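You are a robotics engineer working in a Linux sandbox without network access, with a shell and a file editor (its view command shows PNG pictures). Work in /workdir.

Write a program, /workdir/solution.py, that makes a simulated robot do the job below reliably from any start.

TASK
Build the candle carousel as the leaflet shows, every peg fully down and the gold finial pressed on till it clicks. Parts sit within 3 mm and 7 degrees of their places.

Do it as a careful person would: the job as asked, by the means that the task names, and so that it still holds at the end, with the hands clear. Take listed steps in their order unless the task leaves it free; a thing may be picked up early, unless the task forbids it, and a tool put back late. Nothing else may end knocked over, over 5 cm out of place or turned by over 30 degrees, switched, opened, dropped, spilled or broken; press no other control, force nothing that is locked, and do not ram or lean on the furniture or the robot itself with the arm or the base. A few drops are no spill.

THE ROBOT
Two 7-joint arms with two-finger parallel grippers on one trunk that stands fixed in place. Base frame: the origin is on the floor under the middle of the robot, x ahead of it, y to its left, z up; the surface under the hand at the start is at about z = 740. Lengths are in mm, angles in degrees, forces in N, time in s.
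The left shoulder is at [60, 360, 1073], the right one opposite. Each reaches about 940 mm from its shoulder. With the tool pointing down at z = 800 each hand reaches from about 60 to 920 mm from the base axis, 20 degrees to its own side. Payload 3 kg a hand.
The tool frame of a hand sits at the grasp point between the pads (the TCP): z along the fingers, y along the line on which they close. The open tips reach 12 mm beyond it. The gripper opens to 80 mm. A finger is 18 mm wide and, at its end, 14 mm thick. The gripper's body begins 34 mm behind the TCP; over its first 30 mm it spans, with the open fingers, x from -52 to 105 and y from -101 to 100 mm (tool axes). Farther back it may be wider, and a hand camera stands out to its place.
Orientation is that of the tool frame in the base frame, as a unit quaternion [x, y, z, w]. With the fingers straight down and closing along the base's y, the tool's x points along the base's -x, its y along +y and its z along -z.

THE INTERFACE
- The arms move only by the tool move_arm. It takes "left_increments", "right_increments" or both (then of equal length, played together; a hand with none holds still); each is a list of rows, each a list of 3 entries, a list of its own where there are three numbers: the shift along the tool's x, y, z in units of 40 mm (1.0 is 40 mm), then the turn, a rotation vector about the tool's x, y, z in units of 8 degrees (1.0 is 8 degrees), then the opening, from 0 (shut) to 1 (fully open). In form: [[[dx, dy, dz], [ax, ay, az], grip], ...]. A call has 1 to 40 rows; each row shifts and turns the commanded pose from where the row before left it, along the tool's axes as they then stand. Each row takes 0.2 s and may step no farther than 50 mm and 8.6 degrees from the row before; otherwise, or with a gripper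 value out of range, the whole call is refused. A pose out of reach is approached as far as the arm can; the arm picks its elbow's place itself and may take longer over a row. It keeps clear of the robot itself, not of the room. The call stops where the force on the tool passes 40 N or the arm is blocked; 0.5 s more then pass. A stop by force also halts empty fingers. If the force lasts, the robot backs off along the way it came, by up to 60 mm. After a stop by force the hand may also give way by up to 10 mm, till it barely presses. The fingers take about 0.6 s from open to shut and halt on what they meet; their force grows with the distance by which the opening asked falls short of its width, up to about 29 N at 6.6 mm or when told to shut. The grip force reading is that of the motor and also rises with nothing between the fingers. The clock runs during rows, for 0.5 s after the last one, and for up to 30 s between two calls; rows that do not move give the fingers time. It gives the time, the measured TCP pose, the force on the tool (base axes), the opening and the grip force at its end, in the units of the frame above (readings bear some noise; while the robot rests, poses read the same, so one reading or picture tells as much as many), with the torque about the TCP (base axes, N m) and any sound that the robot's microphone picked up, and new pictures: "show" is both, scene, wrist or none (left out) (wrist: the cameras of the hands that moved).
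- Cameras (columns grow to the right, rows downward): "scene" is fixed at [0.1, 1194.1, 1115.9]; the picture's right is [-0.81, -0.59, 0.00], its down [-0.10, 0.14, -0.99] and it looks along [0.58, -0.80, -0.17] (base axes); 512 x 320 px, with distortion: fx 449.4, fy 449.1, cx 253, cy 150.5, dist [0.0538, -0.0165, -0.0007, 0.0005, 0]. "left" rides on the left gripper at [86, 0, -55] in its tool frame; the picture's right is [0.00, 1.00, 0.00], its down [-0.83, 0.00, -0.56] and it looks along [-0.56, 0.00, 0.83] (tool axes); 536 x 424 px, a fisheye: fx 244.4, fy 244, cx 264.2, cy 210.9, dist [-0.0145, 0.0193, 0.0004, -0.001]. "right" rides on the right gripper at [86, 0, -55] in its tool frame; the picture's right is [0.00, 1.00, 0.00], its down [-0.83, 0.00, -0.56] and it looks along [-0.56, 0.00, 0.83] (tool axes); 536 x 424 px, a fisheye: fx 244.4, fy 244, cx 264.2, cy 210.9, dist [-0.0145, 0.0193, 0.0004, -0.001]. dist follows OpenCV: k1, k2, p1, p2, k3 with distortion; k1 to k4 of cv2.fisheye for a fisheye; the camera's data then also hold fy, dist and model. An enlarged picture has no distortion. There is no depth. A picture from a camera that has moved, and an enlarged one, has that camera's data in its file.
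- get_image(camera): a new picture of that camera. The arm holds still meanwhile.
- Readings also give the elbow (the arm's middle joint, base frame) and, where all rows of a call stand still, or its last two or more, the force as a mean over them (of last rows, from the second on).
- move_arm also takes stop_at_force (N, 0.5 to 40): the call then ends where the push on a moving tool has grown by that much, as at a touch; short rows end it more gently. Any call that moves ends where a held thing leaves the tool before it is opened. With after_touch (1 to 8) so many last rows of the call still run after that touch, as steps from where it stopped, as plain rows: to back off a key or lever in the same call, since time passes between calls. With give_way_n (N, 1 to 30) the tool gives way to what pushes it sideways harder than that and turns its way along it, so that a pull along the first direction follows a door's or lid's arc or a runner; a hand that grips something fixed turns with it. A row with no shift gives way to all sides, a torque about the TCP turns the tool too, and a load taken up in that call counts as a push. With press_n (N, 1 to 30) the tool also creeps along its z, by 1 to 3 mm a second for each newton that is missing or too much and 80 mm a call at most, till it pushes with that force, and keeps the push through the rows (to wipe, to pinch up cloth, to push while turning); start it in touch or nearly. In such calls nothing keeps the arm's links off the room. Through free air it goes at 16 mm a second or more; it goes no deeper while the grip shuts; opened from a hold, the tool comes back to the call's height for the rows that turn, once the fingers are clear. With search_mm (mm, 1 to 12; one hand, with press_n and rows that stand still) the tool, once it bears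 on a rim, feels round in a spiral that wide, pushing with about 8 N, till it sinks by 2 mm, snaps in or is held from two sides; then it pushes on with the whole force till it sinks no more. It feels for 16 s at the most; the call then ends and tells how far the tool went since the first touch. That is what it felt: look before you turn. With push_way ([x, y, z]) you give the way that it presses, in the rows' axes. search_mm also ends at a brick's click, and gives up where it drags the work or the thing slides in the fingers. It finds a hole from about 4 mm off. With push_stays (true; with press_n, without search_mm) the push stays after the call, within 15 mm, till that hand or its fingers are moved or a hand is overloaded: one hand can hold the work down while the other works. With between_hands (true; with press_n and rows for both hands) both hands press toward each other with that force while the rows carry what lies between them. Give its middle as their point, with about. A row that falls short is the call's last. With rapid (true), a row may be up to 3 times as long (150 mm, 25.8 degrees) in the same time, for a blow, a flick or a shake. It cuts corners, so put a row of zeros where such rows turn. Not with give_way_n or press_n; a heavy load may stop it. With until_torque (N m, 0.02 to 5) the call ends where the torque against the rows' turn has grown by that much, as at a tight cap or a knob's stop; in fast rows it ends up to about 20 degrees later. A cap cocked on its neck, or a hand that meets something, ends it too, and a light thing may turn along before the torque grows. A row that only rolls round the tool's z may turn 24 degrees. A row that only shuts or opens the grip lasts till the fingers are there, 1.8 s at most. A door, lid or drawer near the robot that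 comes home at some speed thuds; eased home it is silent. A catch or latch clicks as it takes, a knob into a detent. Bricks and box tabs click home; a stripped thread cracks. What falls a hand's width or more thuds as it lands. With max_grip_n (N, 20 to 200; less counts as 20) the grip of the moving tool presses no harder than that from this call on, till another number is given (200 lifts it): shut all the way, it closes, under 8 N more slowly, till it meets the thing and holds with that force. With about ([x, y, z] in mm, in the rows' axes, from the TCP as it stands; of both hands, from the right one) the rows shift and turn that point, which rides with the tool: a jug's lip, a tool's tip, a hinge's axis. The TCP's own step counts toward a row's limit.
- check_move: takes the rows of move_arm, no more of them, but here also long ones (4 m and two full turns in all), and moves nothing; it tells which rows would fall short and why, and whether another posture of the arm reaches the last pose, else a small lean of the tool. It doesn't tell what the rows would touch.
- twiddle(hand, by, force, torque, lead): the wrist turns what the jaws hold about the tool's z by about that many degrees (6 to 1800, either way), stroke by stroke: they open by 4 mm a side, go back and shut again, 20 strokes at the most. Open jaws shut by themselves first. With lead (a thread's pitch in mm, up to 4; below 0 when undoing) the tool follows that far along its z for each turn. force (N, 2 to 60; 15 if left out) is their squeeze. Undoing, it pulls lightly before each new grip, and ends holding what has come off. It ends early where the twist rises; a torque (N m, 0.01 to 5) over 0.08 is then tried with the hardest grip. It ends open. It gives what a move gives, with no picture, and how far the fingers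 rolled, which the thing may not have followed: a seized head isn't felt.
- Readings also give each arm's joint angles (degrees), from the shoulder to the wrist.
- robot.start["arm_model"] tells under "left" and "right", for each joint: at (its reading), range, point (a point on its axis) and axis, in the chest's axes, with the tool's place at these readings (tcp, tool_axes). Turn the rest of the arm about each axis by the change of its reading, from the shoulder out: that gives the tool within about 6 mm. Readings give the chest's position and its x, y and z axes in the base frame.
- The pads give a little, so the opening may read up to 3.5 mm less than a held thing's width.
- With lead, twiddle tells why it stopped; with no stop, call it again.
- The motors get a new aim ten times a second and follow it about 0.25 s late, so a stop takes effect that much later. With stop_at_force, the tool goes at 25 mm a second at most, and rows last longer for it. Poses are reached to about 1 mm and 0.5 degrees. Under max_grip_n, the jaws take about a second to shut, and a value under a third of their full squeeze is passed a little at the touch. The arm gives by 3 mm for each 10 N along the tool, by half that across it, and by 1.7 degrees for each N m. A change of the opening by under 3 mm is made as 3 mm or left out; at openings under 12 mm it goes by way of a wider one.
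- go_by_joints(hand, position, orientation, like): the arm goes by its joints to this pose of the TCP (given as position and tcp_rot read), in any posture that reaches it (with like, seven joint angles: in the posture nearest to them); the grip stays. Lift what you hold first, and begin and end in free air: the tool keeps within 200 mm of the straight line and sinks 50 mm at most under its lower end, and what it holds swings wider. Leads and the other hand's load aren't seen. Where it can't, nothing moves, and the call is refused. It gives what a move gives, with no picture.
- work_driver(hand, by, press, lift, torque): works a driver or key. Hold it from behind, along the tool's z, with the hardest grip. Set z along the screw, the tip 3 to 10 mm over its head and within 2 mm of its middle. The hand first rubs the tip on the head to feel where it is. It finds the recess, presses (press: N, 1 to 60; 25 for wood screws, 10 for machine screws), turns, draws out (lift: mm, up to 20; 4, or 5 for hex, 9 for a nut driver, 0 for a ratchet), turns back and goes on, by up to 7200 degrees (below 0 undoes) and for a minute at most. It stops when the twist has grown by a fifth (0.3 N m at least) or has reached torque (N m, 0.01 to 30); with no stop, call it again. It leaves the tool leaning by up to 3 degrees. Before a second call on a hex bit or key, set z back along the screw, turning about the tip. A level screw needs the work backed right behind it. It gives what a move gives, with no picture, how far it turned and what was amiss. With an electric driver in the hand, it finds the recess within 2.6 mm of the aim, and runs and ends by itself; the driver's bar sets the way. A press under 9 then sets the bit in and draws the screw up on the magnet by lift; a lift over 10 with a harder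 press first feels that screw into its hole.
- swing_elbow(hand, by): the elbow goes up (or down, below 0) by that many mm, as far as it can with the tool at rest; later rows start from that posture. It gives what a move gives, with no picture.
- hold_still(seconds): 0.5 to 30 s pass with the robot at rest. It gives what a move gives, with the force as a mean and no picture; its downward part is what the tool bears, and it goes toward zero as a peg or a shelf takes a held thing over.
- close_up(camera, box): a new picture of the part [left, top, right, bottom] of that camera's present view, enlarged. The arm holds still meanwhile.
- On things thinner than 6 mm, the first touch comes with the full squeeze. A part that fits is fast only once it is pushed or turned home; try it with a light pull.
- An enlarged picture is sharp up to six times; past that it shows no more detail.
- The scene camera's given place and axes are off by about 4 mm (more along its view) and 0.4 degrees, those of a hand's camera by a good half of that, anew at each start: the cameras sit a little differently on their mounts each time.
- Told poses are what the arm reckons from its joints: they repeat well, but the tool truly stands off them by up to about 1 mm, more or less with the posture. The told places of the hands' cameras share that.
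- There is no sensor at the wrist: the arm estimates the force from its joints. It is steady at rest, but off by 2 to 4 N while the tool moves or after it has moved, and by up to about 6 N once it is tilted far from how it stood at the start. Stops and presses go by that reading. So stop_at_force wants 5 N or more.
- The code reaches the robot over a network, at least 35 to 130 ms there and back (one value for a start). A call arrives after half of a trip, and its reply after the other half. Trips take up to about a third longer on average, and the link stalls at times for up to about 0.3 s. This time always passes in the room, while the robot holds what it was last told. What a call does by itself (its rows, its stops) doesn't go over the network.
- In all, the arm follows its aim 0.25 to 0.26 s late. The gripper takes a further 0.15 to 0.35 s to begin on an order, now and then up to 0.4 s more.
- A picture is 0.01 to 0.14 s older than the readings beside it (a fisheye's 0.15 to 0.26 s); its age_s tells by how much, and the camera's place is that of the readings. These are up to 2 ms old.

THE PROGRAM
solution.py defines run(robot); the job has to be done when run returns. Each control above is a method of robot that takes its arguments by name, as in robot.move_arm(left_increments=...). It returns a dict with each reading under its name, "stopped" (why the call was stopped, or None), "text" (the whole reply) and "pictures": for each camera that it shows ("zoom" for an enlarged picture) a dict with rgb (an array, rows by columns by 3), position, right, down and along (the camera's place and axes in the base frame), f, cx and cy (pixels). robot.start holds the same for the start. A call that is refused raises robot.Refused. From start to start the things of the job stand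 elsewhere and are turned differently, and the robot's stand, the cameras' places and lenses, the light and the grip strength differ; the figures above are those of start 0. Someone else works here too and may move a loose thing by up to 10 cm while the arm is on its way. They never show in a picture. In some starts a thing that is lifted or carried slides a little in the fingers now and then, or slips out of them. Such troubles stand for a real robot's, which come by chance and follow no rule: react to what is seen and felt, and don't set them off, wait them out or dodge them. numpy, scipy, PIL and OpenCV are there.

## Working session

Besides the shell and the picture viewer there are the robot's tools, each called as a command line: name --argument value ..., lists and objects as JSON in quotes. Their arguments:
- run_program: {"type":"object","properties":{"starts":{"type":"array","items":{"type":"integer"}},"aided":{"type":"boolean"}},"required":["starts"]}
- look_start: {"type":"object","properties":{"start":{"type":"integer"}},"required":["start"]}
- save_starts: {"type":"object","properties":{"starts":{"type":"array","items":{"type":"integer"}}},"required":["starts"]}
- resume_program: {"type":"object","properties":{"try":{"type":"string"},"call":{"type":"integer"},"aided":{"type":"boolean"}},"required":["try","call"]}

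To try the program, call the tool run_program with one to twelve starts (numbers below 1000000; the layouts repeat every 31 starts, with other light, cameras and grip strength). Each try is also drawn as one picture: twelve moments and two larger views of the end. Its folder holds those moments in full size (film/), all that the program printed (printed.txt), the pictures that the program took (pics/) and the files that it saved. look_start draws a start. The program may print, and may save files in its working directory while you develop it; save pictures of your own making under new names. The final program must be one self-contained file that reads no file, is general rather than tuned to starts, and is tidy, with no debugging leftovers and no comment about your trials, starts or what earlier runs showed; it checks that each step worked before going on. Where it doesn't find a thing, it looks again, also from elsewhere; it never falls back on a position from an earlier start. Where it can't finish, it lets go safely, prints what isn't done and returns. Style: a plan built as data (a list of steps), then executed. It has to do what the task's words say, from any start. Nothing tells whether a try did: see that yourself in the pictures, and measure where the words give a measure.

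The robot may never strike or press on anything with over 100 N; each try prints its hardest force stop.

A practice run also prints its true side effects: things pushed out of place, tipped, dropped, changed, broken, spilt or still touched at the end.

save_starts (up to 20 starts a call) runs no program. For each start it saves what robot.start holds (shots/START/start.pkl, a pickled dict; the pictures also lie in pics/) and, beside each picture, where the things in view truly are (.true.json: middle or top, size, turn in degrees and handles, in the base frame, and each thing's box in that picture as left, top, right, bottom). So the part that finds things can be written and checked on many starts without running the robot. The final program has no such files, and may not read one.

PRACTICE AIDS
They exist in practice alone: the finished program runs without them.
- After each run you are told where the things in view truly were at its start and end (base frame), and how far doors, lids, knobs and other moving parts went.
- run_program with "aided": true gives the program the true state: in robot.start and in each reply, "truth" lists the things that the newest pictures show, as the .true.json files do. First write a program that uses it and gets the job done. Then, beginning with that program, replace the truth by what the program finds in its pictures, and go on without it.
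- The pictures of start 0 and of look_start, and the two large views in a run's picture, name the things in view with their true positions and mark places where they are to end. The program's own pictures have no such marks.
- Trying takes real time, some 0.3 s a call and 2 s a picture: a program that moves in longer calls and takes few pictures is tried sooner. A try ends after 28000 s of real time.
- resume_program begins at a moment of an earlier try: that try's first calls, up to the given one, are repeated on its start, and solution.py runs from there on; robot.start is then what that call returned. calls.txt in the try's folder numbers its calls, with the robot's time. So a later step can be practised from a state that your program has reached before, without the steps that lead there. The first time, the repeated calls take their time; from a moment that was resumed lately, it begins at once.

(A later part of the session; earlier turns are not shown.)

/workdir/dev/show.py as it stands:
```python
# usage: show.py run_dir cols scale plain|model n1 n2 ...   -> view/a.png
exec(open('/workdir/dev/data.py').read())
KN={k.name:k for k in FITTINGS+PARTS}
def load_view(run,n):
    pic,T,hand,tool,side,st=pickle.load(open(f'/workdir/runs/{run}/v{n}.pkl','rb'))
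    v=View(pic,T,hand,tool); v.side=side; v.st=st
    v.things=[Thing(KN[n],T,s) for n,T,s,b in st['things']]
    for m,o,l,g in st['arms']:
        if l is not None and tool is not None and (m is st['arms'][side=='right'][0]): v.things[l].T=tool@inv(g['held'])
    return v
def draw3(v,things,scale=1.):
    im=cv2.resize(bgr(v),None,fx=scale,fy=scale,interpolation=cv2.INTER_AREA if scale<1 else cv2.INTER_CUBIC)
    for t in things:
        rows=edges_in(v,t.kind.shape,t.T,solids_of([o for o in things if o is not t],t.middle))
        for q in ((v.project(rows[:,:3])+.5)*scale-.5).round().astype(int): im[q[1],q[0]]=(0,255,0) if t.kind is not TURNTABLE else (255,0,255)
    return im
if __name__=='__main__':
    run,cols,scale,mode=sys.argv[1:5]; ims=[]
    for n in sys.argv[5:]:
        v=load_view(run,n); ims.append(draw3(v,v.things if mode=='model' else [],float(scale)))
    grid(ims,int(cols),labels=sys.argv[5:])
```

```bash
cd /workdir; grep '^1' runs/020_start25/log.txt | grep -v 'found' | cut -c1-170 | head -150
```

```text
1 CP 0 survey   real 0
1     calibrate pads 0.77 [-2.8  1.  -0.9] [-0.1  0.   0.1]
1     calibrate pads 0.79 [-1.2 -0.5 -0.8] [ 0.1  0.  -0.1]
1     correct right tray 0.45 [ 664.4 -242.8  739.8] [-0.1  0.2 -1.6]
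1     correct left tray 0.60 [676.  396.6 739.7] [-0.1  0.1  0.9]
1     correct plinth 0.67 [651.4  85.4 739.9] [ 0.4  0.2 74.5]
1 CP 46 draw_near   real 152
1     base plinth 0.68 [ 0.1  0.2 -1.6] [-0.2 -0.2 -0.1]
1 CP 60 fetch ['turntable']  real 182
1     review turntable 0.66 [854.8 429.4 739. ] [  -0.9    0.6 -144.8]
1 CP 67 take  left turntable at [856. 429. 767.] tilt 14 twist 0 w6 firm True [ -0.52   0.   123.93] real 199
1     grip w5.6 turntable 0.70 [-0.2 -0.4  0.4] [-0.2 -0.1  0.2]
1 CP 74 set_in ['turntable'] [636.  71. 746.] tilt 15 blind 4.1 real 211
1     grip w5.6 turntable 0.70 [0.  0.3 0.2] [ 0.1 -0.1 -0. ]
1     base plinth 0.61 [ 0.7 -0.1  1.7] [-0.   0.1  0.4]
1     down 0 0  turntable -0.74 [ 0.1  0.2 -0.7] [0. 0. 0.]
1     grip w5.6 turntable 0.68 [-0.1  0.2  0. ] [ 0.1 -0.   0. ]
1     seated turntable 0.70 [-0.6 -0.  -0.6] [ 0.  -0.1 -0.1]
1 CP 86 fetch ['snowman']  real 248
1     review snowman 0.69 [599.9 357.9 748.7] [-0.4  0.8 -3.3]
1 CP 91 take  left snowman at [600. 358. 781.] tilt 31 twist 0 w19 firm True [-7.    0.   43.73] real 260
1     grip w18.4 snowman 0.61 [ 0.5 -0.5 -1.3] [-0.4  1.3  3.6]
1 CP 98 set_in ['snowman'] [628.  42. 763.] tilt 31 blind 0.0 real 274
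1     grip w18.4 snowman 0.48 [0.1 0.4 0.1] [ 0.4 -0.3  0.4]
1     base turntable 0.61 [-1.   1.7 -1.2] [-0.1  0.1 -0.1]
1     down 0 0  snowman 9.48 [ 0.1 -1.   9.5] [0. 0. 0.]
1     down 1.4 0  snowman 9.58 [ 0.5 -0.8  9.6] [0. 0. 0.]
1     down -1.4 0  snowman 9.58 [-0.6  0.9  9.6] [0. 0. 0.]
1     down 0.7 1.2  snowman 9.38 [ 1.3 -0.2  9.4] [0. 0. 0.]
1     down -0.7 -1.2  snowman 8.98 [-1.  -0.1  9. ] [0. 0. 0.]
1     down -0.7 1.2  snowman 8.88 [0.5 1.4 8.9] [0. 0. 0.]
1     down 0.7 -1.2  snowman 7.78 [-0.3 -2.1  7.8] [0. 0. 0.]
1     down 2.8 0  snowman 6.68 [ 1.8 -1.7  6.7] [0. 0. 0.]
1     down -2.8 0  snowman 1.68 [-1.3  1.9  1.7] [0. 0. 0.]
1     grip w18.4 snowman 0.48 [24.  -1.1 11.4] [ -1.4 -36.1  -1.3]
1     grip w18.4 snowman 0.43 [-1.3 -0.1 -0.4] [-0.1  1.5  0.1]
1     base turntable 0.63 [ 0.6 -1.1  0.3] [-0.2  0.1 -0.4]
1     TROUBLE the snowman has shifted in the fingers 0.00 [0. 0. 0.] [0. 0. 0.]
1 CP 140 lay_down  [730. 202. 741.] z [ 0.01 -0.06  1.  ] real 407
1 CP 146 fetch ['snowman']  real 435
1     review snowman 0.06 [732.1 204.  748.4] [ 11.  -12.2   9. ]
1     again snowman 0.06 [732.1 204.  748.4] [ 11.  -12.2   9. ]
1     TROUBLE a snowman is not where it was 0.00 [0. 0. 0.] [0. 0. 0.]
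1 CP 151 look_for   real 451
1 CP 151 scan   real 451
1     correct plinth 0.71 [636.1  71.  740.2] [ 0.2  0.  74.7]
1 CP 165 scan   real 488
1     correct plinth 0.73 [635.9  71.2 740.5] [ 0.3 -0.1 74.6]
1 CP 179 fetch ['snowman']  real 528
1     reach    left hand would fall short: row 19, 20, 21, 22, 23, 24, 25, 26, 27, 28, 29 (row 19: joint 7 at its end (1 is at the shoulder); short by 5.0 mm and 6.0 degr
1 CP 180 unwind   real 542
1   #182 t273.1 l n0 [ 523.4  420.  1089.7] F[-0.8  2.3  0.2] w39.3 q[  7 -27 -23 158 -50   4  37]    JOINTS
1     review snowman 0.72 [549.6 385.7 748.6] [-0.1 -0.7  0.8]
1 CP 187 take  left snowman at [549. 386. 781.] tilt 46 twist 0 w19 firm True [-4.41  0.   43.41] real 557
1 CP 187 unwind   real 557
1   #189 t286.8 l n0 [ 528.4  387.4 1089.9] F[-2.1  1.   1.8] w29.2 q[-20 -27  25 155  71  10 -64]    JOINTS
1     grip w18.5 snowman 0.60 [ 1.5 -0.3 -0.6] [-0.5 -1.3  0.3]
1 CP 197 set_in ['snowman'] [665.  78. 763.] tilt 44 blind 0.0 real 583
1     grip w18.5 snowman 0.46 [-1.1 -0.1 -0.4] [ 0.1  1.7 -1.3]
1     base turntable 0.42 [-0.7 -0.6  0.3] [-0.2  0.   0.1]
1     down 0 0  snowman 8.96 [ 0.6 -0.1  9. ] [0. 0. 0.]
1     down 1.4 0  snowman 8.46 [0.9 1.  8.5] [0. 0. 0.]
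1     down -1.4 0  snowman 8.56 [-1.7 -0.8  8.6] [0. 0. 0.]
1     down 0.7 1.2  snowman 8.56 [0.5 1.1 8.6] [0. 0. 0.]
1     down -0.7 -1.2  snowman 8.46 [-0.1 -1.6  8.5] [0. 0. 0.]
1     down -0.7 1.2  snowman 8.46 [-1.5  0.9  8.5] [0. 0. 0.]
1     down 0.7 -1.2  snowman 8.36 [ 1.6 -0.5  8.4] [0. 0. 0.]
1     down 2.8 0  snowman 8.56 [1.5 2.1 8.6] [0. 0. 0.]
1     down -2.8 0  snowman 8.56 [-2.5 -2.4  8.6] [0. 0. 0.]
1     grip w18.5 snowman 0.46 [ 0.9 -1.6  0.2] [-1.8 -1.2 -1.2]
1     base turntable 0.49 [ 0.9 -0.5  0.6] [ 0.1 -0.   0.1]
1     down 0 0  snowman 7.79 [0.6 0.8 7.8] [0. 0. 0.]
1     down 1.4 0  snowman 7.79 [1.  1.  7.8] [0. 0. 0.]
1     down -1.4 0  snowman 8.09 [-1.  -1.1  8.1] [0. 0. 0.]
1     down 0.7 1.2  snowman 7.89 [-0.4  1.1  7.9] [0. 0. 0.]
1     down -0.7 -1.2  snowman 7.99 [ 0.2 -1.4  8. ] [0. 0. 0.]
1     down -0.7 1.2  snowman 7.49 [-1.1  0.9  7.5] [0. 0. 0.]
1     down 0.7 -1.2  snowman 7.89 [ 1.5 -0.4  7.9] [0. 0. 0.]
1     down 2.8 0  snowman 7.69 [1.7 2.  7.7] [0. 0. 0.]
1     down -2.8 0  snowman 7.99 [-1.7 -1.6  8. ] [0. 0. 0.]
1     TROUBLE the snowman did not go in 0.00 [0. 0. 0.] [0. 0. 0.]
1 CP 264 lay_down  [710. 332. 766.] z [-0.   -1.   -0.07] real 756
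1 CP 269 fetch ['snowman']  real 772
1     review snowman 0.79 [712.8 329.7 760.8] [ 69.9  75.4 -70.5]
1 CP 273 take  left snowman at [713. 297. 758.] tilt 49 twist 0 w19 firm True [-7.41  0.   43.41] real 781
1     grip w18.4 snowman 0.65 [ 1.1 -0.3  0.2] [-0.4 -1.5  0. ]
1 CP 280 set_in ['snowman'] [615.  91. 763.] tilt 44 blind 0.0 real 795
1     grip w18.4 snowman 0.56 [ 0.5 -0.   0. ] [-0.  -0.6  0. ]
1     base turntable 0.42 [ 1.1 -0.5  0. ] [ 0.2  0.  -0.1]
1     down 0 0  snowman 8.21 [0.1 0.7 8.2] [0. 0. 0.]
1     down 1.4 0  snowman 8.11 [0.1 0.9 8.1] [0. 0. 0.]
1     down -1.4 0  snowman 8.31 [-0.3 -1.7  8.3] [0. 0. 0.]
1     down 0.7 1.2  snowman 8.01 [-0.7  1.1  8. ] [0. 0. 0.]
1     down -0.7 -1.2  snowman 8.11 [ 0.8 -0.5  8.1] [0. 0. 0.]
1     down -0.7 1.2  snowman 8.11 [-1.4 -0.7  8.1] [0. 0. 0.]
1     down 0.7 -1.2  snowman 8.01 [1.3 0.3 8. ] [0. 0. 0.]
1     down 2.8 0  snowman 8.11 [-0.4  3.1  8.1] [0. 0. 0.]
1     down -2.8 0  snowman 8.31 [ 0.8 -2.4  8.3] [0. 0. 0.]
1     grip w18.0 snowman 0.55 [0.8 0.3 0.3] [ 0.4 -1.1 -0.3]
1     base turntable 0.59 [-0.2  0.6 -0.2] [0.1 0.1 0.2]
1     down 0 0  snowman 8.32 [-0.1  0.7  8.3] [0. 0. 0.]
1     down 1.4 0  snowman 8.12 [-0.5  0.3  8.1] [0. 0. 0.]
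1     down -1.4 0  snowman 8.32 [ 0.5 -0.9  8.3] [0. 0. 0.]
1     down 0.7 1.2  snowman 7.92 [-0.8  0.7  7.9] [0. 0. 0.]
1     down -0.7 -1.2  snowman 8.22 [ 1.1 -1.   8.2] [0. 0. 0.]
1     down -0.7 1.2  snowman 8.12 [-2.  -0.5  8.1] [0. 0. 0.]
1     down 0.7 -1.2  snowman 8.12 [1.9 0.6 8.1] [0. 0. 0.]
1     down 2.8 0  snowman 7.92 [-0.1  2.6  7.9] [0. 0. 0.]
1     down -2.8 0  snowman 8.32 [ 0.4 -3.1  8.3] [0. 0. 0.]
1     TROUBLE the snowman did not go in 0.00 [0. 0. 0.] [0. 0. 0.]
1 CP 347 lay_down  [612. 210. 758.] z [-1.    0.   -0.07] real 953
1     TROUBLE a part slipped out of the left hand 0.00 [0. 0. 0.] [0. 0. 0.]
1 CP 349 look_for   real 963
1 CP 349 scan   real 963
1 CP 349 unwind   real 963
1   #351 t525.8 l n0 [ 560.5   93.9 1090. ] F[ 0.7 -0.1 -1.3] w0.0 q[ 25  11   1 100   6  83  25]    JOINTS
1     correct plinth 0.72 [636.   70.8 740.5] [ 0.6 -0.2 74.6]
1 CP 365 fetch ['snowman']  real 995
1     review snowman 0.64 [599.4 105.4 785.2] [ 74.2  62.7 -46.5]
1 CP 372 take  right snowman at [605.  73. 783.] tilt 11 twist 0 w23 firm False [ 4.93  0.   14.48] real 1024
1     grip w21.9 snowman 0.57 [-2.   0.2 -0. ] [ 0.5  0.6 -2.3]
1 CP 379 lay_down  [ 793. -427.  754.] z [-0.71 -0.71 -0.07] real 1038
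1 CP 384 fetch ['snowman']  real 1055
1     review snowman 0.79 [ 792.4 -425.7  751.9] [ 33.4 -89.9  38.2]
1     review snowman 0.61 [ 792.5 -426.2  751.9] [ 29.8 -91.7  41.9]
1     review snowman 0.75 [ 792.5 -425.7  751.9] [ 31.9 -90.7  39.6]
1 CP 399 take  right snowman at [ 770. -449.  750.] tilt 49 twist 0 w19 firm True [-7.41  0.   43.41] real 1101
1     grip w18.5 snowman 0.63 [1.1 1.1 0.5] [ 1.3 -1.5  0.6]
1 CP 406 set_in ['snowman'] [628.  42. 763.] tilt 43 blind 0.0 real 1112
1     grip w18.5 snowman 0.43 [-0.1 -0.1 -0.1] [-0.   0.3 -0.1]
1     base turntable 0.46 [ 0.2  2.5 -1.1] [ 0.4 -0.1 -0.4]
1     down 0 0  snowman 9.53 [ 0.2 -0.7  9.5] [0. 0. 0.]
1     down 1.4 0  snowman 9.73 [ 0.6 -1.2  9.7] [0. 0. 0.]
1     down -1.4 0  snowman 9.83 [-0.3  1.1  9.8] [0. 0. 0.]
1     down 0.7 1.2  snowman 9.63 [ 1.2 -0.   9.6] [0. 0. 0.]
1     down -0.7 -1.2  snowman 9.53 [-0.9  0.3  9.5] [0. 0. 0.]
1     down -0.7 1.2  snowman 9.83 [0.6 1.  9.8] [0. 0. 0.]
1     down 0.7 -1.2  snowman 9.53 [-0.4 -0.9  9.5] [0. 0. 0.]
1     down 2.8 0  snowman 9.43 [ 1.5 -3.1  9.4] [0. 0. 0.]
1     down -2.8 0  snowman 9.83 [-1.3  2.9  9.8] [0. 0. 0.]
1     grip w18.5 snowman 0.40 [0.6 0.  0.1] [ 0.1 -0.5 -0. ]
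1     base turntable 0.58 [ 0.7 -0.8  0.7] [ 0.1  0.1 -0.5]
1     down 0 0  snowman 9.08 [0.4 0.2 9.1] [0. 0. 0.]
1     down 1.4 0  snowman 8.88 [ 0.9 -1.9  8.9] [0. 0. 0.]
1     down -1.4 0  snowman 9.18 [-1.1  1.6  9.2] [0. 0. 0.]
1     down 0.7 1.2  snowman 8.98 [1.5 0.4 9. ] [0. 0. 0.]
1     down -0.7 -1.2  snowman 9.08 [-1.3 -0.6  9.1] [0. 0. 0.]
1     down -0.7 1.2  snowman 9.18 [0.3 1.5 9.2] [0. 0. 0.]
1     down 0.7 -1.2  snowman 9.18 [ 0.  -0.8  9.2] [0. 0. 0.]
1     down 2.8 0  snowman 8.98 [ 1.  -2.5  9. ] [0. 0. 0.]
```

```bash
cd /workdir && ls runs/020_start25/v*.pkl | sed 's/.*\/v//; s/.pkl//' | sort -n | head -24 | tr '\n' ' '; python3 dev/show.py 020_start25 3 0.75 model 65 67 74 78 80 104
```

```text
3 8 19s 26s 35s 42s 46s 51 53 65 67 74 77 79 83 86 89 91 98 101 103 134 138 140 Traceback (most recent call last):
  File "/workdir/dev/show.py", line 20, in <module>
    v=load_view(run,n); ims.append(draw3(v,v.things if mode=='model' else [],float(scale)))
  File "/workdir/dev/show.py", line 5, in load_view
    pic,T,hand,tool,side,st=pickle.load(open(f'/workdir/runs/{run}/v{n}.pkl','rb'))
                                        ~~~~^^^^^^^^^^^^^^^^^^^^^^^^^^^^^^^^^^^^^^
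FileNotFoundError: [Errno 2] No such file or directory: '/workdir/runs/020_start25/v78.pkl'
```

```bash
cd /workdir && grep '^1' runs/020_start3/log.txt | grep -v 'found' | cut -c1-150 | awk '/fetch ..candle/{f=1} f{print; n++} n>140{exit}'
```

```text
1 CP 286 fetch ['candle']  real 745
1     review candle 0.61 [ 681.3 -220.4  748. ] [-0.1  0.2  5.1]
1     review candle 0.71 [ 730.8 -220.1  747.8] [ -0.3  -0.1 -14.4]
1 CP 297 take  right candle at [ 731. -220.  775.] tilt 0 twist 0 w13 firm True [-0.  0. 45.] real 784
1     grip w11.9 candle 0.57 [0.4 0.3 0.1] [ 0.5 -0.5  0. ]
1 CP 305 set_in ['candle'] [565.  80. 760.] tilt 1 blind 0.0 real 800
1     grip w11.9 candle 0.54 [-0.1 -0.2  0. ] [-0.2  0.2  0. ]
1     base plinth 0.54 [1.9 0.3 0.1] [ 0.1 -0.   0.5]
1     down 0 0  candle -0.52 [-0.  -0.7 -0.5] [0. 0. 0.]
1     grip w11.9 candle 0.44 [ 6.4 -0.6  6. ] [ -0.8 -15.8  -2.2]
1     grip w11.9 candle 0.66 [-7.7  0.4 -2.9] [1.1 9.2 2.4]
1     base plinth 0.41 [-0.1 -0.   0.2] [-0.   0.  -0.1]
1     TROUBLE the candle has shifted in the fingers 0.00 [0. 0. 0.] [0. 0. 0.]
1 CP 321 set_in ['candle'] [567.  80. 761.] tilt 7 blind 0.0 real 840
1     grip w11.9 candle 0.60 [-0.  -0.1  0. ] [-0.1  0.1 -0. ]
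1     base plinth 0.41 [-0.5 -0.2 -0.3] [-0.1  0.   0.1]
1     down 0 0  candle 1.37 [ 0.1 -0.1  1.4] [0. 0. 0.]
1     grip w11.9 candle 0.46 [5.4 0.4 3.3] [ 0.6 -7.5 -0.6]
1     seated candle 0.71 [ 0.3 -0.1  0.4] [0.  0.1 0. ]
1 CP 334 fetch ['candle']  real 881
1     review candle 0.67 [ 680.6 -219.7  747.6] [-0.1  0.1 -5.7]
1 CP 339 take  right candle at [ 681. -220.  775.] tilt 15 twist 0 w13 firm True [-0.52  0.   44.93] real 893
1     grip w12.2 candle 0.50 [ 1.3 -0.2  0.3] [-0.3 -1.7 -0. ]
1 CP 347 set_in ['candle'] [682.  25. 760.] tilt 13 blind 0.0 real 909
1     grip w12.2 candle 0.53 [-0.6 -0.1  0.2] [-0.2  0.7 -0. ]
1     base plinth 0.39 [-0.7  0.5 -0.4] [-0.1  0.1 -0.3]
1     down 0 0  candle -0.41 [ 0.2 -0.1 -0.4] [0. 0. 0.]
1     grip w12.2 candle 0.37 [10.1  1.1  7.2] [  2.6 -25.9  -0.3]
1     grip w12.2 candle 0.52 [-8.5 -1.8 -6.5] [-3.4  5.1  0.3]
1     base plinth 0.45 [ 0.5 -0.  -0.2] [ 0.1 -0.1 -0. ]
1     TROUBLE the candle has shifted in the fingers 0.00 [0. 0. 0.] [0. 0. 0.]
1 CP 362 set_in ['candle'] [682.  25. 760.] tilt 7 blind 0.0 real 948
1     grip w12.2 candle 0.55 [-2.6  0.2  3. ] [ 0.6 11.2  1.8]
1     base plinth 0.39 [ 1.   0.5 -0.5] [-0.   0.1 -0.5]
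1     TROUBLE the candle has shifted in the fingers 0.00 [0. 0. 0.] [0. 0. 0.]
1 CP 367 set_in ['candle'] [682.  25. 759.] tilt 5 blind 0.0 real 964
1     grip w12.2 candle 0.68 [-1.9  0.3  1.6] [ 0.7  6.9 -0.2]
1     base plinth 0.32 [-0.4  0.3  0.5] [ 0.1 -0.   0.4]
1     TROUBLE the candle has shifted in the fingers 0.00 [0. 0. 0.] [0. 0. 0.]
1 CP 372 set_in ['candle'] [682.  25. 760.] tilt 11 blind 0.0 real 977
1     grip w12.2 candle 0.53 [-0.2  0.  -0. ] [0.1 0.3 0.3]
1     base plinth 0.51 [-1.  -0.5 -0.2] [-0.1  0.1  0.3]
1     down 0 0  candle 0.82 [ 0.5 -0.5  0.8] [0. 0. 0.]
1     grip w12.2 candle 0.38 [8.9 0.7 6.4] [  1.5 -21.2  -0.1]
1     grip w12.2 candle 0.55 [-8.9 -0.5 -4.6] [-0.6 11.5  1.6]
1     base plinth 0.52 [-0.2  0.7  0.1] [-0.1  0.1 -0.1]
1     TROUBLE the candle has shifted in the fingers 0.00 [0. 0. 0.] [0. 0. 0.]
1 CP 388 set_in ['candle'] [681.  26. 760.] tilt 2 blind 0.0 real 1027
1     grip w12.2 candle 0.60 [ 0.1 -0.1  0. ] [-0.2 -0.1 -0.1]
1     base plinth 0.43 [0.4 0.2 0.1] [-0.1  0.1  0.4]
1     down 0 0  candle 44.50 [ 6.2  6.1 44.5] [0. 0. 0.]
1     down 1.4 0  candle 51.20 [-1.1 -1.6 51.2] [0. 0. 0.]
1     down -1.4 0  candle 51.20 [ 0.   1.1 51.2] [0. 0. 0.]
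1     down 0.7 1.2  candle 51.60 [ 0.8 -1.1 51.6] [0. 0. 0.]
1     down -0.7 -1.2  candle 51.30 [-0.2  1.  51.3] [0. 0. 0.]
1     down -0.7 1.2  candle 51.30 [ 1.7 -0.1 51.3] [0. 0. 0.]
1     down 0.7 -1.2  candle 51.30 [-1.6  0.4 51.3] [0. 0. 0.]
1     down 2.8 0  candle 51.30 [-2.1 -1.6 51.3] [0. 0. 0.]
1     down -2.8 0  candle 51.30 [ 2.1  1.3 51.3] [0. 0. 0.]
1     grip w12.2 candle 0.55 [-0.   0.1  0. ] [ 0.1  0.  -0.1]
1     base plinth 0.53 [0.1 0.4 0.4] [ 0.1 -0.  -0.2]
1     down 0 0  candle 42.28 [ 8.4  4.1 42.3] [0. 0. 0.]
1     down 1.4 0  candle 48.78 [ 0.2  1.4 48.8] [0. 0. 0.]
1     down -1.4 0  candle 50.58 [ 1.1  0.7 50.6] [0. 0. 0.]
1     down 0.7 1.2  candle 51.08 [ 0.7 -1.5 51.1] [0. 0. 0.]
1     down -0.7 -1.2  candle 50.88 [-0.1  1.1 50.9] [0. 0. 0.]
1     down -0.7 1.2  candle 50.88 [ 1.5  0.4 50.9] [0. 0. 0.]
1     down 0.7 -1.2  candle 50.78 [-2.5  0.  50.8] [0. 0. 0.]
1     down 2.8 0  candle 51.08 [-1.  -2.7 51.1] [0. 0. 0.]
1     down -2.8 0  candle 51.08 [ 1.4  2.1 51.1] [0. 0. 0.]
1     TROUBLE the candle did not go in 0.00 [0. 0. 0.] [0. 0. 0.]
1 CP 452 lay_down  [ 749. -370.  741.] z [0.03 0.01 1.  ] real 1330
1 CP 457 fetch ['candle']  real 1351
1     review candle 0.10 [ 743.4 -360.5  740.4] [  7.8 -11.8 127.6]
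1     again candle 0.66 [ 714.5 -326.8  745.2] [ 41.3  77.3 -44. ]
1     review candle 0.80 [ 630.5 -219.3  748.2] [ 0.1 -0.   4.1]
1     review candle 0.74 [ 630.4 -219.1  747.7] [ 0.1  0.1 -2.9]
1 CP 472 take  right candle at [ 630. -219.  775.] tilt 15 twist 0 w13 firm True [-0.52  0.   44.93] real 1390
1     grip w11.9 candle 0.52 [-0.2  0.5 -0.1] [0.6 0.2 0.1]
1 CP 480 set_in ['candle'] [672. 154. 760.] tilt 15 blind 0.0 real 1408
1     grip w11.9 candle 0.62 [ 0.2 -0.3 -0.2] [-0.3 -0.2 -0. ]
1     base plinth 0.42 [ 0.6 -1.1 -0.3] [-0.  -0.1  0.2]
1     down 0 0  candle 0.16 [-0.7 -0.1  0.2] [0. 0. 0.]
1     grip w11.9 candle 0.32 [-0.8 -0.  -0. ] [-0.1  1.   0. ]
1     seated candle 0.66 [-0.2  0.6  0.8] [-1.3 -1.7  0. ]
1 CP 492 fetch ['candle']  real 1450
1     review candle 0.76 [ 712.2 -326.2  746.1] [ 25.3  91.3 -54.4]
1 CP 497 take  right candle at [ 730. -348.  746.] tilt 1 twist 0 w13 firm True [-8.  0. 43.] real 1462
1     grip w11.9 candle 0.59 [-2.2 -0.4 -0.9] [-0.5 -0.3 -0.5]
1 CP 504 lay_down  [ 702. -370.  751.] z [1. 0. 0.] real 1477
1 CP 509 fetch ['candle']  real 1491
1     review candle 0.72 [ 702.9 -368.6  747. ] [ 0.  90.6 -0.1]
1     review candle 0.78 [ 702.  -369.7  745.8] [-15.   88.6 -14.9]
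1 CP 519 take  right candle at [ 729. -370.  746.] tilt 1 twist 0 w13 firm True [ 8.  0. 43.] real 1514
1     grip w11.5 candle 0.66 [1.5 0.4 1.4] [ 0.5  0.5 -2.7]
1 CP 526 lay_down  [ 749. -389.  751.] z [-0.71  0.71  0.  ] real 1530
1 CP 531 fetch ['candle']  real 1553
1     review candle 0.75 [ 748.3 -391.3  747.1] [-33.5 -87.  -37.4]
1 CP 536 take  right candle at [ 729. -372.  746.] tilt 1 twist 0 w13 firm True [-8.  0. 43.] real 1567
1     grip w11.9 candle 0.50 [-1.1 -0.2 -0.2] [-0.3  1.2 -0.1]
1 CP 543 lay_down  [ 711. -389.  747.] z [0.71 0.71 0.  ] real 1582
1 CP 548 fetch ['candle']  real 1599
1     review candle 0.72 [ 708.9 -387.3  747.5] [-37.2  84.5  32.4]
1 CP 553 take  right candle at [ 729. -368.  747.] tilt 16 twist 0 w13 firm True [-7.93  0.   30.52] real 1608
1     grip w11.5 candle 0.61 [-0.3 -0.  -1. ] [-0.1 -0.2  2.8]
1 CP 560 lay_down  [ 702. -370.  751.] z [1. 0. 0.] real 1624
1 CP 565 fetch ['candle']  real 1640
1     review candle 0.82 [ 702.  -366.7  746.6] [ 0.1 89.6  0.3]
1 CP 570 take  right candle at [ 729. -367.  747.] tilt 1 twist 0 w13 firm True [ 8.  0. 43.] real 1657
1     grip w11.5 candle 0.64 [-0.1  0.2  0.1] [ 0.3  0.1 -0.2]
1 CP 578 lay_down  [ 711. -351.  747.] z [ 0.71 -0.71  0.  ] real 1677
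1 CP 583 fetch ['candle']  real 1692
1     review candle 0.75 [ 711.7 -349.7  746.5] [101.5 -31.3  93.3]
1 CP 588 take  right candle at [ 731. -369.  746.] tilt 1 twist 0 w13 firm True [-8.  0. 43.] real 1707
1     grip w11.5 candle 0.61 [-2.5 -0.2 -1.2] [-0.3 -0.4 -3.9]
1 CP 595 lay_down  [ 730. -398.  751.] z [0. 1. 0.] real 1722
1 CP 600 fetch ['candle']  real 1740
1     review candle 0.69 [ 730.6 -397.7  746.7] [-66.2  73.1  73.6]
1     review candle 0.79 [ 731.2 -397.   746.6] [-56.4  86.1  86.5]
1 CP 610 take  right candle at [ 731. -370.  746.] tilt 1 twist 0 w13 firm True [ 8.  0. 43.] real 1765
1     grip w11.5 candle 0.62 [ 1.6  0.  -0.4] [ 0.  -1.  -5.2]
1 CP 617 lay_down  [ 758. -370.  751.] z [-1.  0.  0.] real 1778
1 CP 622 fetch ['candle']  real 1794
1     review candle 0.76 [ 756.9 -369.3  746.9] [ -3.7 -90.9   3.8]
1 CP 627 take  right candle at [ 729. -369.  746.] tilt 1 twist 0 w13 firm True [-8.  0. 30.] real 1808
1     grip w11.9 candle 0.57 [ 0.3 -0.2  0.2] [-0.3 -1.4 -0.1]
1 CP 634 lay_down  [ 612. -370.  747.] z [1. 0. 0.] real 1823
1 CP 639 fetch ['candle']  real 1846
1     review candle 0.77 [ 610.8 -369.5  746. ] [-1.7 89.6 -1.7]
1 CP 644 take  right candle at [ 638. -370.  746.] tilt 1 twist 0 w13 firm True [ 8.  0. 43.] real 1863
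1     grip w11.5 candle 0.63 [ 0.7  0.3 -0.1] [ 0.4 -0.5 -0.1]
1 CP 651 lay_down  [ 730. -342.  747.] z [-0. -1.  0.] real 1881
1 CP 656 fetch ['candle']  real 1898
1     review candle 0.75 [ 730.4 -342.8  746.7] [ 72.1 -65.8  65.4]
1 CP 661 take  right candle at [ 730. -371.  746.] tilt 1 twist 0 w13 firm True [-8.  0. 43.] real 1915
1     grip w11.5 candle 0.61 [-1.9 -0.3 -0.9] [-0.5  0.3 -3.5]
1 CP 668 lay_down  [ 749. -389.  751.] z [-0.71  0.71  0.  ] real 1933
1 CP 673 fetch ['candle']  real 1960
1     review candle 0.72 [ 749.6 -388.4  747.4] [-102.    41.    99.2]
1 CP 678 take  right candle at [ 730. -369.  747.] tilt 2 twist 0 w13 firm True [-8.  0. 43.] real 1970
1     grip w11.9 candle 0.52 [-0.8  0.2 -0.2] [0.3 0.9 0.1]
```

```bash
cd /workdir && grep '^1' runs/020_start16/log.txt | grep -v 'found' | cut -c1-150 | awk '/fetch ..snowman/{f=1} f{print; n++} n>150{exit}' | grep -v 'review pillar\|down [-0-9.]* [-0-9.]*  candle [1-9][0-9]\.' | cut -c1-130; tail -22 runs/020_start28/log.txt | cut -c1-220 | grep -v '^  \|Traceback'
```

```text
1 CP 86 fetch ['snowman']  real 249
1     review snowman 0.64 [562.5 588.4 740. ] [ 0.6  0.1 -9.4]
1 CP 91 take  left snowman at [563. 588. 773.] tilt 29 twist 0 w19 firm True [-4.    0.   43.73] real 263
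1     grip w18.1 snowman 0.55 [ 1.9 -0.2 -0.4] [-0.3 -2.1  0.1]
1 CP 98 set_in ['snowman'] [549. 153. 763.] tilt 28 blind 0.0 real 279
1     grip w18.1 snowman 0.45 [-0.3 -0.1 -0.3] [-0.3  2.9 -0. ]
1     base turntable 0.60 [ 1.7 -0.8 -0.5] [-0.  -0.   0.2]
1     down 0 0  snowman -0.74 [ 0.   0.4 -0.7] [0. 0. 0.]
1     grip w18.1 snowman 0.45 [-0.1  0.1 -0.1] [0.  0.1 0.3]
1     seated snowman 0.57 [0.3 0.5 0.6] [-0.4 -1.  -0. ]
1 CP 110 fetch ['snowman']  real 311
1     reach    left hand would fall short: row 16, 17, 18, 19, 20, 21, 22 (row 16: joint 7 at its end (1 is at the shoulder); shor
1 CP 111 unwind   real 313
1   #113 t171.0 l n0 [ 697.6  465.3 1089.9] F[ 1.2  3.2 -0.2] w39.1 q[ -17   32    0   71   22   98 -134]    JOINTS
1     review snowman 0.55 [724.4 435.1 747. ] [-0.5  0.2 -0.6]
1 CP 118 take  left snowman at [724. 435. 779.] tilt 31 twist 0 w19 firm True [-7.    0.   43.73] real 333
1     grip w18.2 snowman 0.55 [0.3 0.4 0.9] [ 0.5 -0.7  0.1]
1 CP 125 set_in ['snowman'] [582. 111. 763.] tilt 29 blind 0.0 real 349
1     grip w18.2 snowman 0.46 [-0.7 -0.1  0.1] [-0.1  0.8  0.1]
1     base turntable 0.54 [-1.8  1.2  0.5] [-0.2  0.1 -1.6]
1     down 0 0  snowman -1.03 [ 0.1 -0.5 -1. ] [0. 0. 0.]
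1     grip w18.2 snowman 0.51 [ 0.4 -0.   0. ] [-0.  -0.6  0. ]
1     seated snowman 0.59 [-0.2 -0.3  0.4] [1.  0.6 0. ]
1 CP 138 fetch ['snowman']  real 391
1     review snowman 0.69 [527.9 320.6 748. ] [-0.4 -0.2 -7.6]
1 CP 143 take  left snowman at [528. 321. 781.] tilt 30 twist 0 w19 firm True [-4.    0.   43.73] real 407
1     grip w18.5 snowman 0.61 [ 0.3 -0.5 -0.2] [-0.7 -0.4  0.2]
1 CP 151 set_in ['snowman'] [601. 159. 763.] tilt 30 blind 0.0 real 426
1     grip w18.5 snowman 0.52 [-0.1  0.1 -0. ] [ 0.3  0.1 -1.3]
1     base turntable 0.42 [ 0.1 -0.6  0.5] [-0.  -0.3  0.2]
1     down 0 0  snowman -1.34 [ 0.1 -0.  -1.3] [0. 0. 0.]
1     grip w18.5 snowman 0.53 [ 0.1 -0.   0. ] [-0.1 -0.1  0.4]
1     seated snowman 0.56 [-0.1  0.6 -0.3] [-0.7  0.8 -0. ]
1 CP 163 fetch ['pillar']  real 456
1 CP 168 take  left pillar at [534. 533. 801.] tilt 15 twist 0 w17 firm True [-0.52  0.   86.93] real 471
1     grip w16.2 pillar 0.69 [ 0.4  0.2 -0.1] [ 0.1 -0.2  0.1]
1 CP 176 set_in ['pillar'] [639. 114. 748.] tilt 15 blind 0.0 real 488
1     grip w16.2 pillar 0.60 [ 0.  0. -0.] [ 0. -0. -0.]
1     base plinth 0.40 [-0.1  0.2 -0.6] [0.1 0.1 1. ]
1     down 0 0  pillar 0.28 [-0.1 -0.9  0.3] [0. 0. 0.]
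1     grip w16.2 pillar 0.71 [-0.2  0.5 -0. ] [0.3 0.1 0.1]
1     seated pillar 0.74 [ 0.  -0.5  1. ] [ 0.1  0.  -0. ]
1 CP 188 fetch ['pillar']  real 525
1 CP 193 take  left pillar at [589. 533. 801.] tilt 15 twist 0 w17 firm True [-0.52  0.   86.93] real 538
1     grip w16.1 pillar 0.69 [ 0.4  0.7 -0.3] [ 0.5 -0.2  0.1]
1 CP 200 set_in ['pillar'] [522. 100. 747.] tilt 15 blind 0.0 real 552
1     grip w16.1 pillar 0.63 [ 0.1 -0.1 -0. ] [-0.  -0.  -0.1]
1     base plinth 0.42 [0.2 0.2 0.2] [0.  0.1 0.3]
1     down 0 0  pillar 0.19 [ 0.1 -0.2  0.2] [0. 0. 0.]
1     grip w16.1 pillar 0.48 [ 0.2 -0.   0. ] [-0.  -0.1  0.2]
1     seated pillar 0.69 [-0.1  0.2  0.7] [0. 0. 0.]
1 CP 212 fetch ['pillar']  real 588
1 CP 217 take  left pillar at [479. 532. 801.] tilt 15 twist 0 w17 firm True [-0.52  0.   86.93] real 599
1     grip w16.1 pillar 0.70 [ 0.1  1.2 -0. ] [ 0.8 -0.1  0. ]
1 CP 224 set_in ['pillar'] [567. 209. 748.] tilt 15 blind 0.0 real 612
1     grip w16.1 pillar 0.61 [ 0.  -0.1 -0. ] [-0.1  0.  -0. ]
1     base plinth 0.46 [-0.6 -0.5 -0.3] [-0.1  0.1 -0.8]
1     down 0 0  pillar 0.46 [0.7 0.  0.5] [0. 0. 0.]
1     grip w16.1 pillar 0.67 [ 0. -0.  0.] [-0. -0.  0.]
1     seated pillar 0.75 [0.5 0.5 0.8] [0. 0. 0.]
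1 CP 237 fetch ['candle']  real 645
1     review candle 0.61 [ 449.4 -171.2  747.8] [ 0.2 -0.4  0.2]
1 CP 242 take  left candle at [ 449. -171.  775.] tilt 15 twist 0 w13 firm True [-0.52  0.   44.93] real 660
1     grip w12.1 candle 0.35 [-1.1  0.4 -0.1] [ 0.5  1.4 -0. ]
1 CP 249 set_in ['candle'] [585.  67. 759.] tilt 16 blind 0.0 real 675
1     grip w12.1 candle 0.50 [ 1.6 -0.1 -0. ] [-0.1 -2.  -0. ]
1     base plinth 0.42 [0.3 0.9 0.1] [-0.1  0.1 -0.1]
1     down 0 0  candle -0.21 [ 0.2 -0.7 -0.2] [0. 0. 0.]
1     grip w12.1 candle 0.38 [13.   0.9  4.5] [  1.1 -21.7   0.4]
1     grip w12.1 candle 0.63 [-13.1  -1.1   0.2] [-2.1 14.9 -3.5]
1     base plinth 0.41 [1.3 0.2 0.4] [-0.1  0.1 -0.1]
1     TROUBLE the candle has shifted in the fingers 0.00 [0. 0. 0.] [0. 0. 0.]
1 CP 265 set_in ['candle'] [637. 186. 760.] tilt 8 blind 0.0 real 719
1     grip w12.1 candle 0.48 [-0.2 -0.1  0.1] [-0.2  0.3  0.2]
1     base plinth 0.47 [-0.9 -0.1  0.1] [-0.  -0.1  0.2]
1     down 0 0  candle 0.59 [ 0.4 -0.4  0.6] [0. 0. 0.]
1     grip w12.1 candle 0.45 [ 7.3 -0.2  5.3] [  0.1 -15.1  -5.1]
1     grip w12.1 candle 0.56 [-8.8 -0.6 -2.4] [-0.4 13.3  1.1]
1     base plinth 0.50 [-0.3  0.2 -0.5] [0.1 0.1 0.2]
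1     down 0 0  candle 3.41 [0.7 0.3 3.4] [0. 0. 0.]
1     grip w12.1 candle 0.47 [5.7 0.3 3.9] [  0.9 -11.6  -3.3]
1     TROUBLE the candle did not go in 0.00 [0. 0. 0.] [0. 0. 0.]
1 CP 287 lay_down  [ 251. -197.  741.] z [-0.02 -0.09  1.  ] real 798
1   #291 t406.3 l n1 [ 254.6 -208.9  782.1] F[-1.2  3.8  1.3] w27.0    heard=thud, thud
1 CP 292 fetch ['candle']  real 825
1     review candle 0.06 [ 252.1 -194.   745.6] [ 18.    4.7 -73.4]
1     again candle 0.06 [ 252.1 -194.   745.6] [ 18.    4.7 -73.4]
1     TROUBLE a candle is not where it was 0.00 [0. 0. 0.] [0. 0. 0.]
1 CP 297 look_for   real 839
1 CP 297 scan   real 839
1 CP 313 fetch ['candle']  real 877
1 CP 315 unwind   real 892
1   #317 t451.1 l n0 [ 313.6 -324.6 1090.7] F[0.  3.7 0.6] w33.1 q[ 64  30  -2  77  32  71 -91]    JOINTS
1     review candle 0.07 [ 323.  -359.8  743.8] [ 1.  -0.1  1.6]
1     again candle 0.08 [ 357.7 -358.7  745.1] [  96.5  -50.4 -112.8]
1     TROUBLE a candle is not where it was 0.00 [0. 0. 0.] [0. 0. 0.]
1 CP 322 look_for   real 908
1 CP 322 scan   real 908
1 CP 338 scan   real 940
1 CP 352 scan   real 968
1     correct right tray 0.60 [ 569.3 -120.2  739.6] [ 0.1  0.2 -4.8]
1 CP 366 fetch ['candle']  real 999
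1     review candle 0.55 [ 498.3 -173.9  747.1] [  0.2  -0.6 -15.5]
1 CP 371 take  right candle at [ 497. -174.  774.] tilt 15 twist 0 w13 firm True [-0.52  0.   44.93] real 1026
1     grip w12.1 candle 0.45 [-0.4  0.4  0.3] [0.5 0.5 0.1]
1 CP 378 set_in ['candle'] [508. 171. 760.] tilt 15 blind 0.0 real 1041
1     grip w12.1 candle 0.55 [-0.6 -0.1  0.3] [-0.2  0.7 -0. ]
1     base plinth 0.38 [ 0.8  0.2 -0.1] [-0.  -0.   0.1]
1     down 0 0  candle -0.37 [ 0.5 -0.5 -0.4] [0. 0. 0.]
1     grip w12.1 candle 0.42 [10.6 -0.3  6.6] [ -0.2 -21.   -0.4]
1     grip w12.1 candle 0.59 [-12.6   0.1  -1.8] [-0.2 21.1 -0.6]
1     base plinth 0.38 [-0.9  0.2  0.2] [ 0.  -0.1  0.3]
1     down 0 0  candle -0.08 [ 0.7 -0.3 -0.1] [0. 0. 0.]
1     grip w12.1 candle 0.39 [ 8.6 -0.6  8. ] [ -0.2 -22.7  -1.9]
1     TROUBLE the candle did not go in 0.00 [0. 0. 0.] [0. 0. 0.]
1 CP 398 lay_down   real 1118
1     TROUBLE there is no room to lay down a candle 0.00 [0. 0. 0.] [0. 0. 0.]
1 CP 398 lay_down   real 1120
1     TROUBLE there is no room to lay down a candle 0.00 [0. 0. 0.] [0. 0. 0.]
1 CP 398 lay_down   real 1123
1     TROUBLE there is no room to lay down a candle 0.00 [0. 0. 0.] [0. 0. 0.]
1 CP 398 lay_down   real 1125
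1     TROUBLE there is no room to lay down a candle 0.00 [0. 0. 0.] [0. 0. 0.]
1 CP 398 lay_down   real 1127
1     TROUBLE there is no room to lay down a candle 0.00 [0. 0. 0.] [0. 0. 0.]
1 CP 398 lay_down   real 1130
1     TROUBLE there is no room to lay down a candle 0.00 [0. 0. 0.] [0. 0. 0.]
1 CP 398 lay_down   real 1130
1     TROUBLE there is no room to lay down a candle 0.00 [0. 0. 0.] [0. 0. 0.]
1 CP 398 lay_down   real 1131
1     TROUBLE there is no room to lay down a candle 0.00 [0. 0. 0.] [0. 0. 0.]
1 CP 398 lay_down   real 1131
1     TROUBLE there is no room to lay down a candle 0.00 [0. 0. 0.] [0. 0. 0.]
1     found snowman 0.59 [646.6 227.9 748.9] [-0.6 -0.4  0.1]
1     found snowman 0.58 [657.6 377.7 747. ] [ 0.1 -0.2  2.6]
1     found snowman 0.53 [719.5 275.3 748.7] [ -0.5  -0.1 -13.9]
2   #44 t67.7 l n8 [ 712.3  116.  1063.4] F[-0.4  0.1 -0.7] w80.0    
2   #46 picture
1     correct plinth 0.69 [748.8  17.5 740.3] [-0.1  0.3 14. ]
1 cost inf at [ 920.11 -148.77  763.86]
2   #48 t72.6 l n16 [ 619.6  540.3 1140.1] F[ 0.5  2.2 -0.7] w80.0 q[ -8   5 -10 102   1  73 -18]   
2   #50 t79.3 r n25 [ 792.1 -183.7  822. ] F[ 1.3  0.3 -1.1] w28.5 q[ 28  75 -12  38 -26  85 119]   
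2   #51 picture
2   #52 t80.4 r n8 [ 796.3 -182.4  822. ] F[2.9 0.6 0.2] w28.5    
<run_path>.Trouble: the right hand did not get to its place
```

```bash
cd /workdir && python3 dev/show.py 020_start25 3 0.75 model 65 67 77 83 86 103;  grep '^[12]' runs/020_start25/log.txt | cut -c1-200 | awk '/#343 /{f=1} f{print; n++} n>9{exit}'; grep '^[12]' runs/019_start11/log.txt | cut -c1-200 | awk '/#488 /{f=1} f{print; n++} n>9{exit}'
```

```text
2   #343 t509.0 l n7 [616.  101.1 814.2] F[1.4 1.9 3. ] w18.0  {'stop_at_force': 8} stopped in row 4 (left hand): the force on the tool changed  
1     down 2.8 0  snowman 7.92 [-0.1  2.6  7.9] [0. 0. 0.]
2   #344 t510.4 l n4 [615.6  95.3 818.2] F[1.  1.5 1.6] w18.0    
2   #345 t512.1 l n9 [616.5  95.3 814.6] F[1.1 1.4 2.4] w18.0  {'stop_at_force': 8} stopped in row 5 (left hand): the force on the tool changed  
2   #346 t513.4 l n7 [616.5  95.4 814.6] F[1.  1.2 2.3] w18.0  {'stop_at_force': 8} stopped in row 4 (left hand): the force on the tool changed  
1     down -2.8 0  snowman 8.32 [ 0.4 -3.1  8.3] [0. 0. 0.]
2   #347 t514.8 l n4 [616.   95.  844.3] F[0.6 0.3 0. ] w18.0    
1     TROUBLE the snowman did not go in 0.00 [0. 0. 0.] [0. 0. 0.]
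1 CP 347 lay_down  [612. 210. 758.] z [-1.    0.   -0.07] real 953
2   #349 t520.1 l n23 [602.8 127.3 908.3] F[ 0.4 -1.6  1.2] w0.0 q[-53  50  68 129 -57  18 -63]  stopped in row 8 (left hand): the held thing left the tool;  
2   #488 t658.7 l n9 [773.3 480.4 757.2] F[-1.6  0.3  1.5] w26.7 {'stop_at_force': 8}  
2   #489 t659.9 l n1 [773.3 480.4 757.2] F[-1.4  0.5  1.5] w15.7   
2   #490 t661.1 l n3 [773.1 480.4 772.6] F[-1.8  0.9 -0.8] w15.7   
2   #491 t662.3 l n3 [772.9 480.6 802.7] F[-1.2  0.7 -0.5] w15.7   
2   #492 picture
1     grip w15.7 pillar 0.76 [-0.1  0.2  0. ] [ 0.1  0.1 -0. ]
1 CP 492 lay_down  [688. 480. 749.] z [1. 0. 0.] real 1115
2   #493 t664.0 l n4 [773.  480.1 772.6] F[-0.4  0.3  0.4] w0.0  stopped in row 4 (left hand): the held thing left the tool;  
1     TROUBLE a part slipped out of the left hand 0.00 [0. 0. 0.] [0. 0. 0.]
1 CP 493 look_for   real 1118
```

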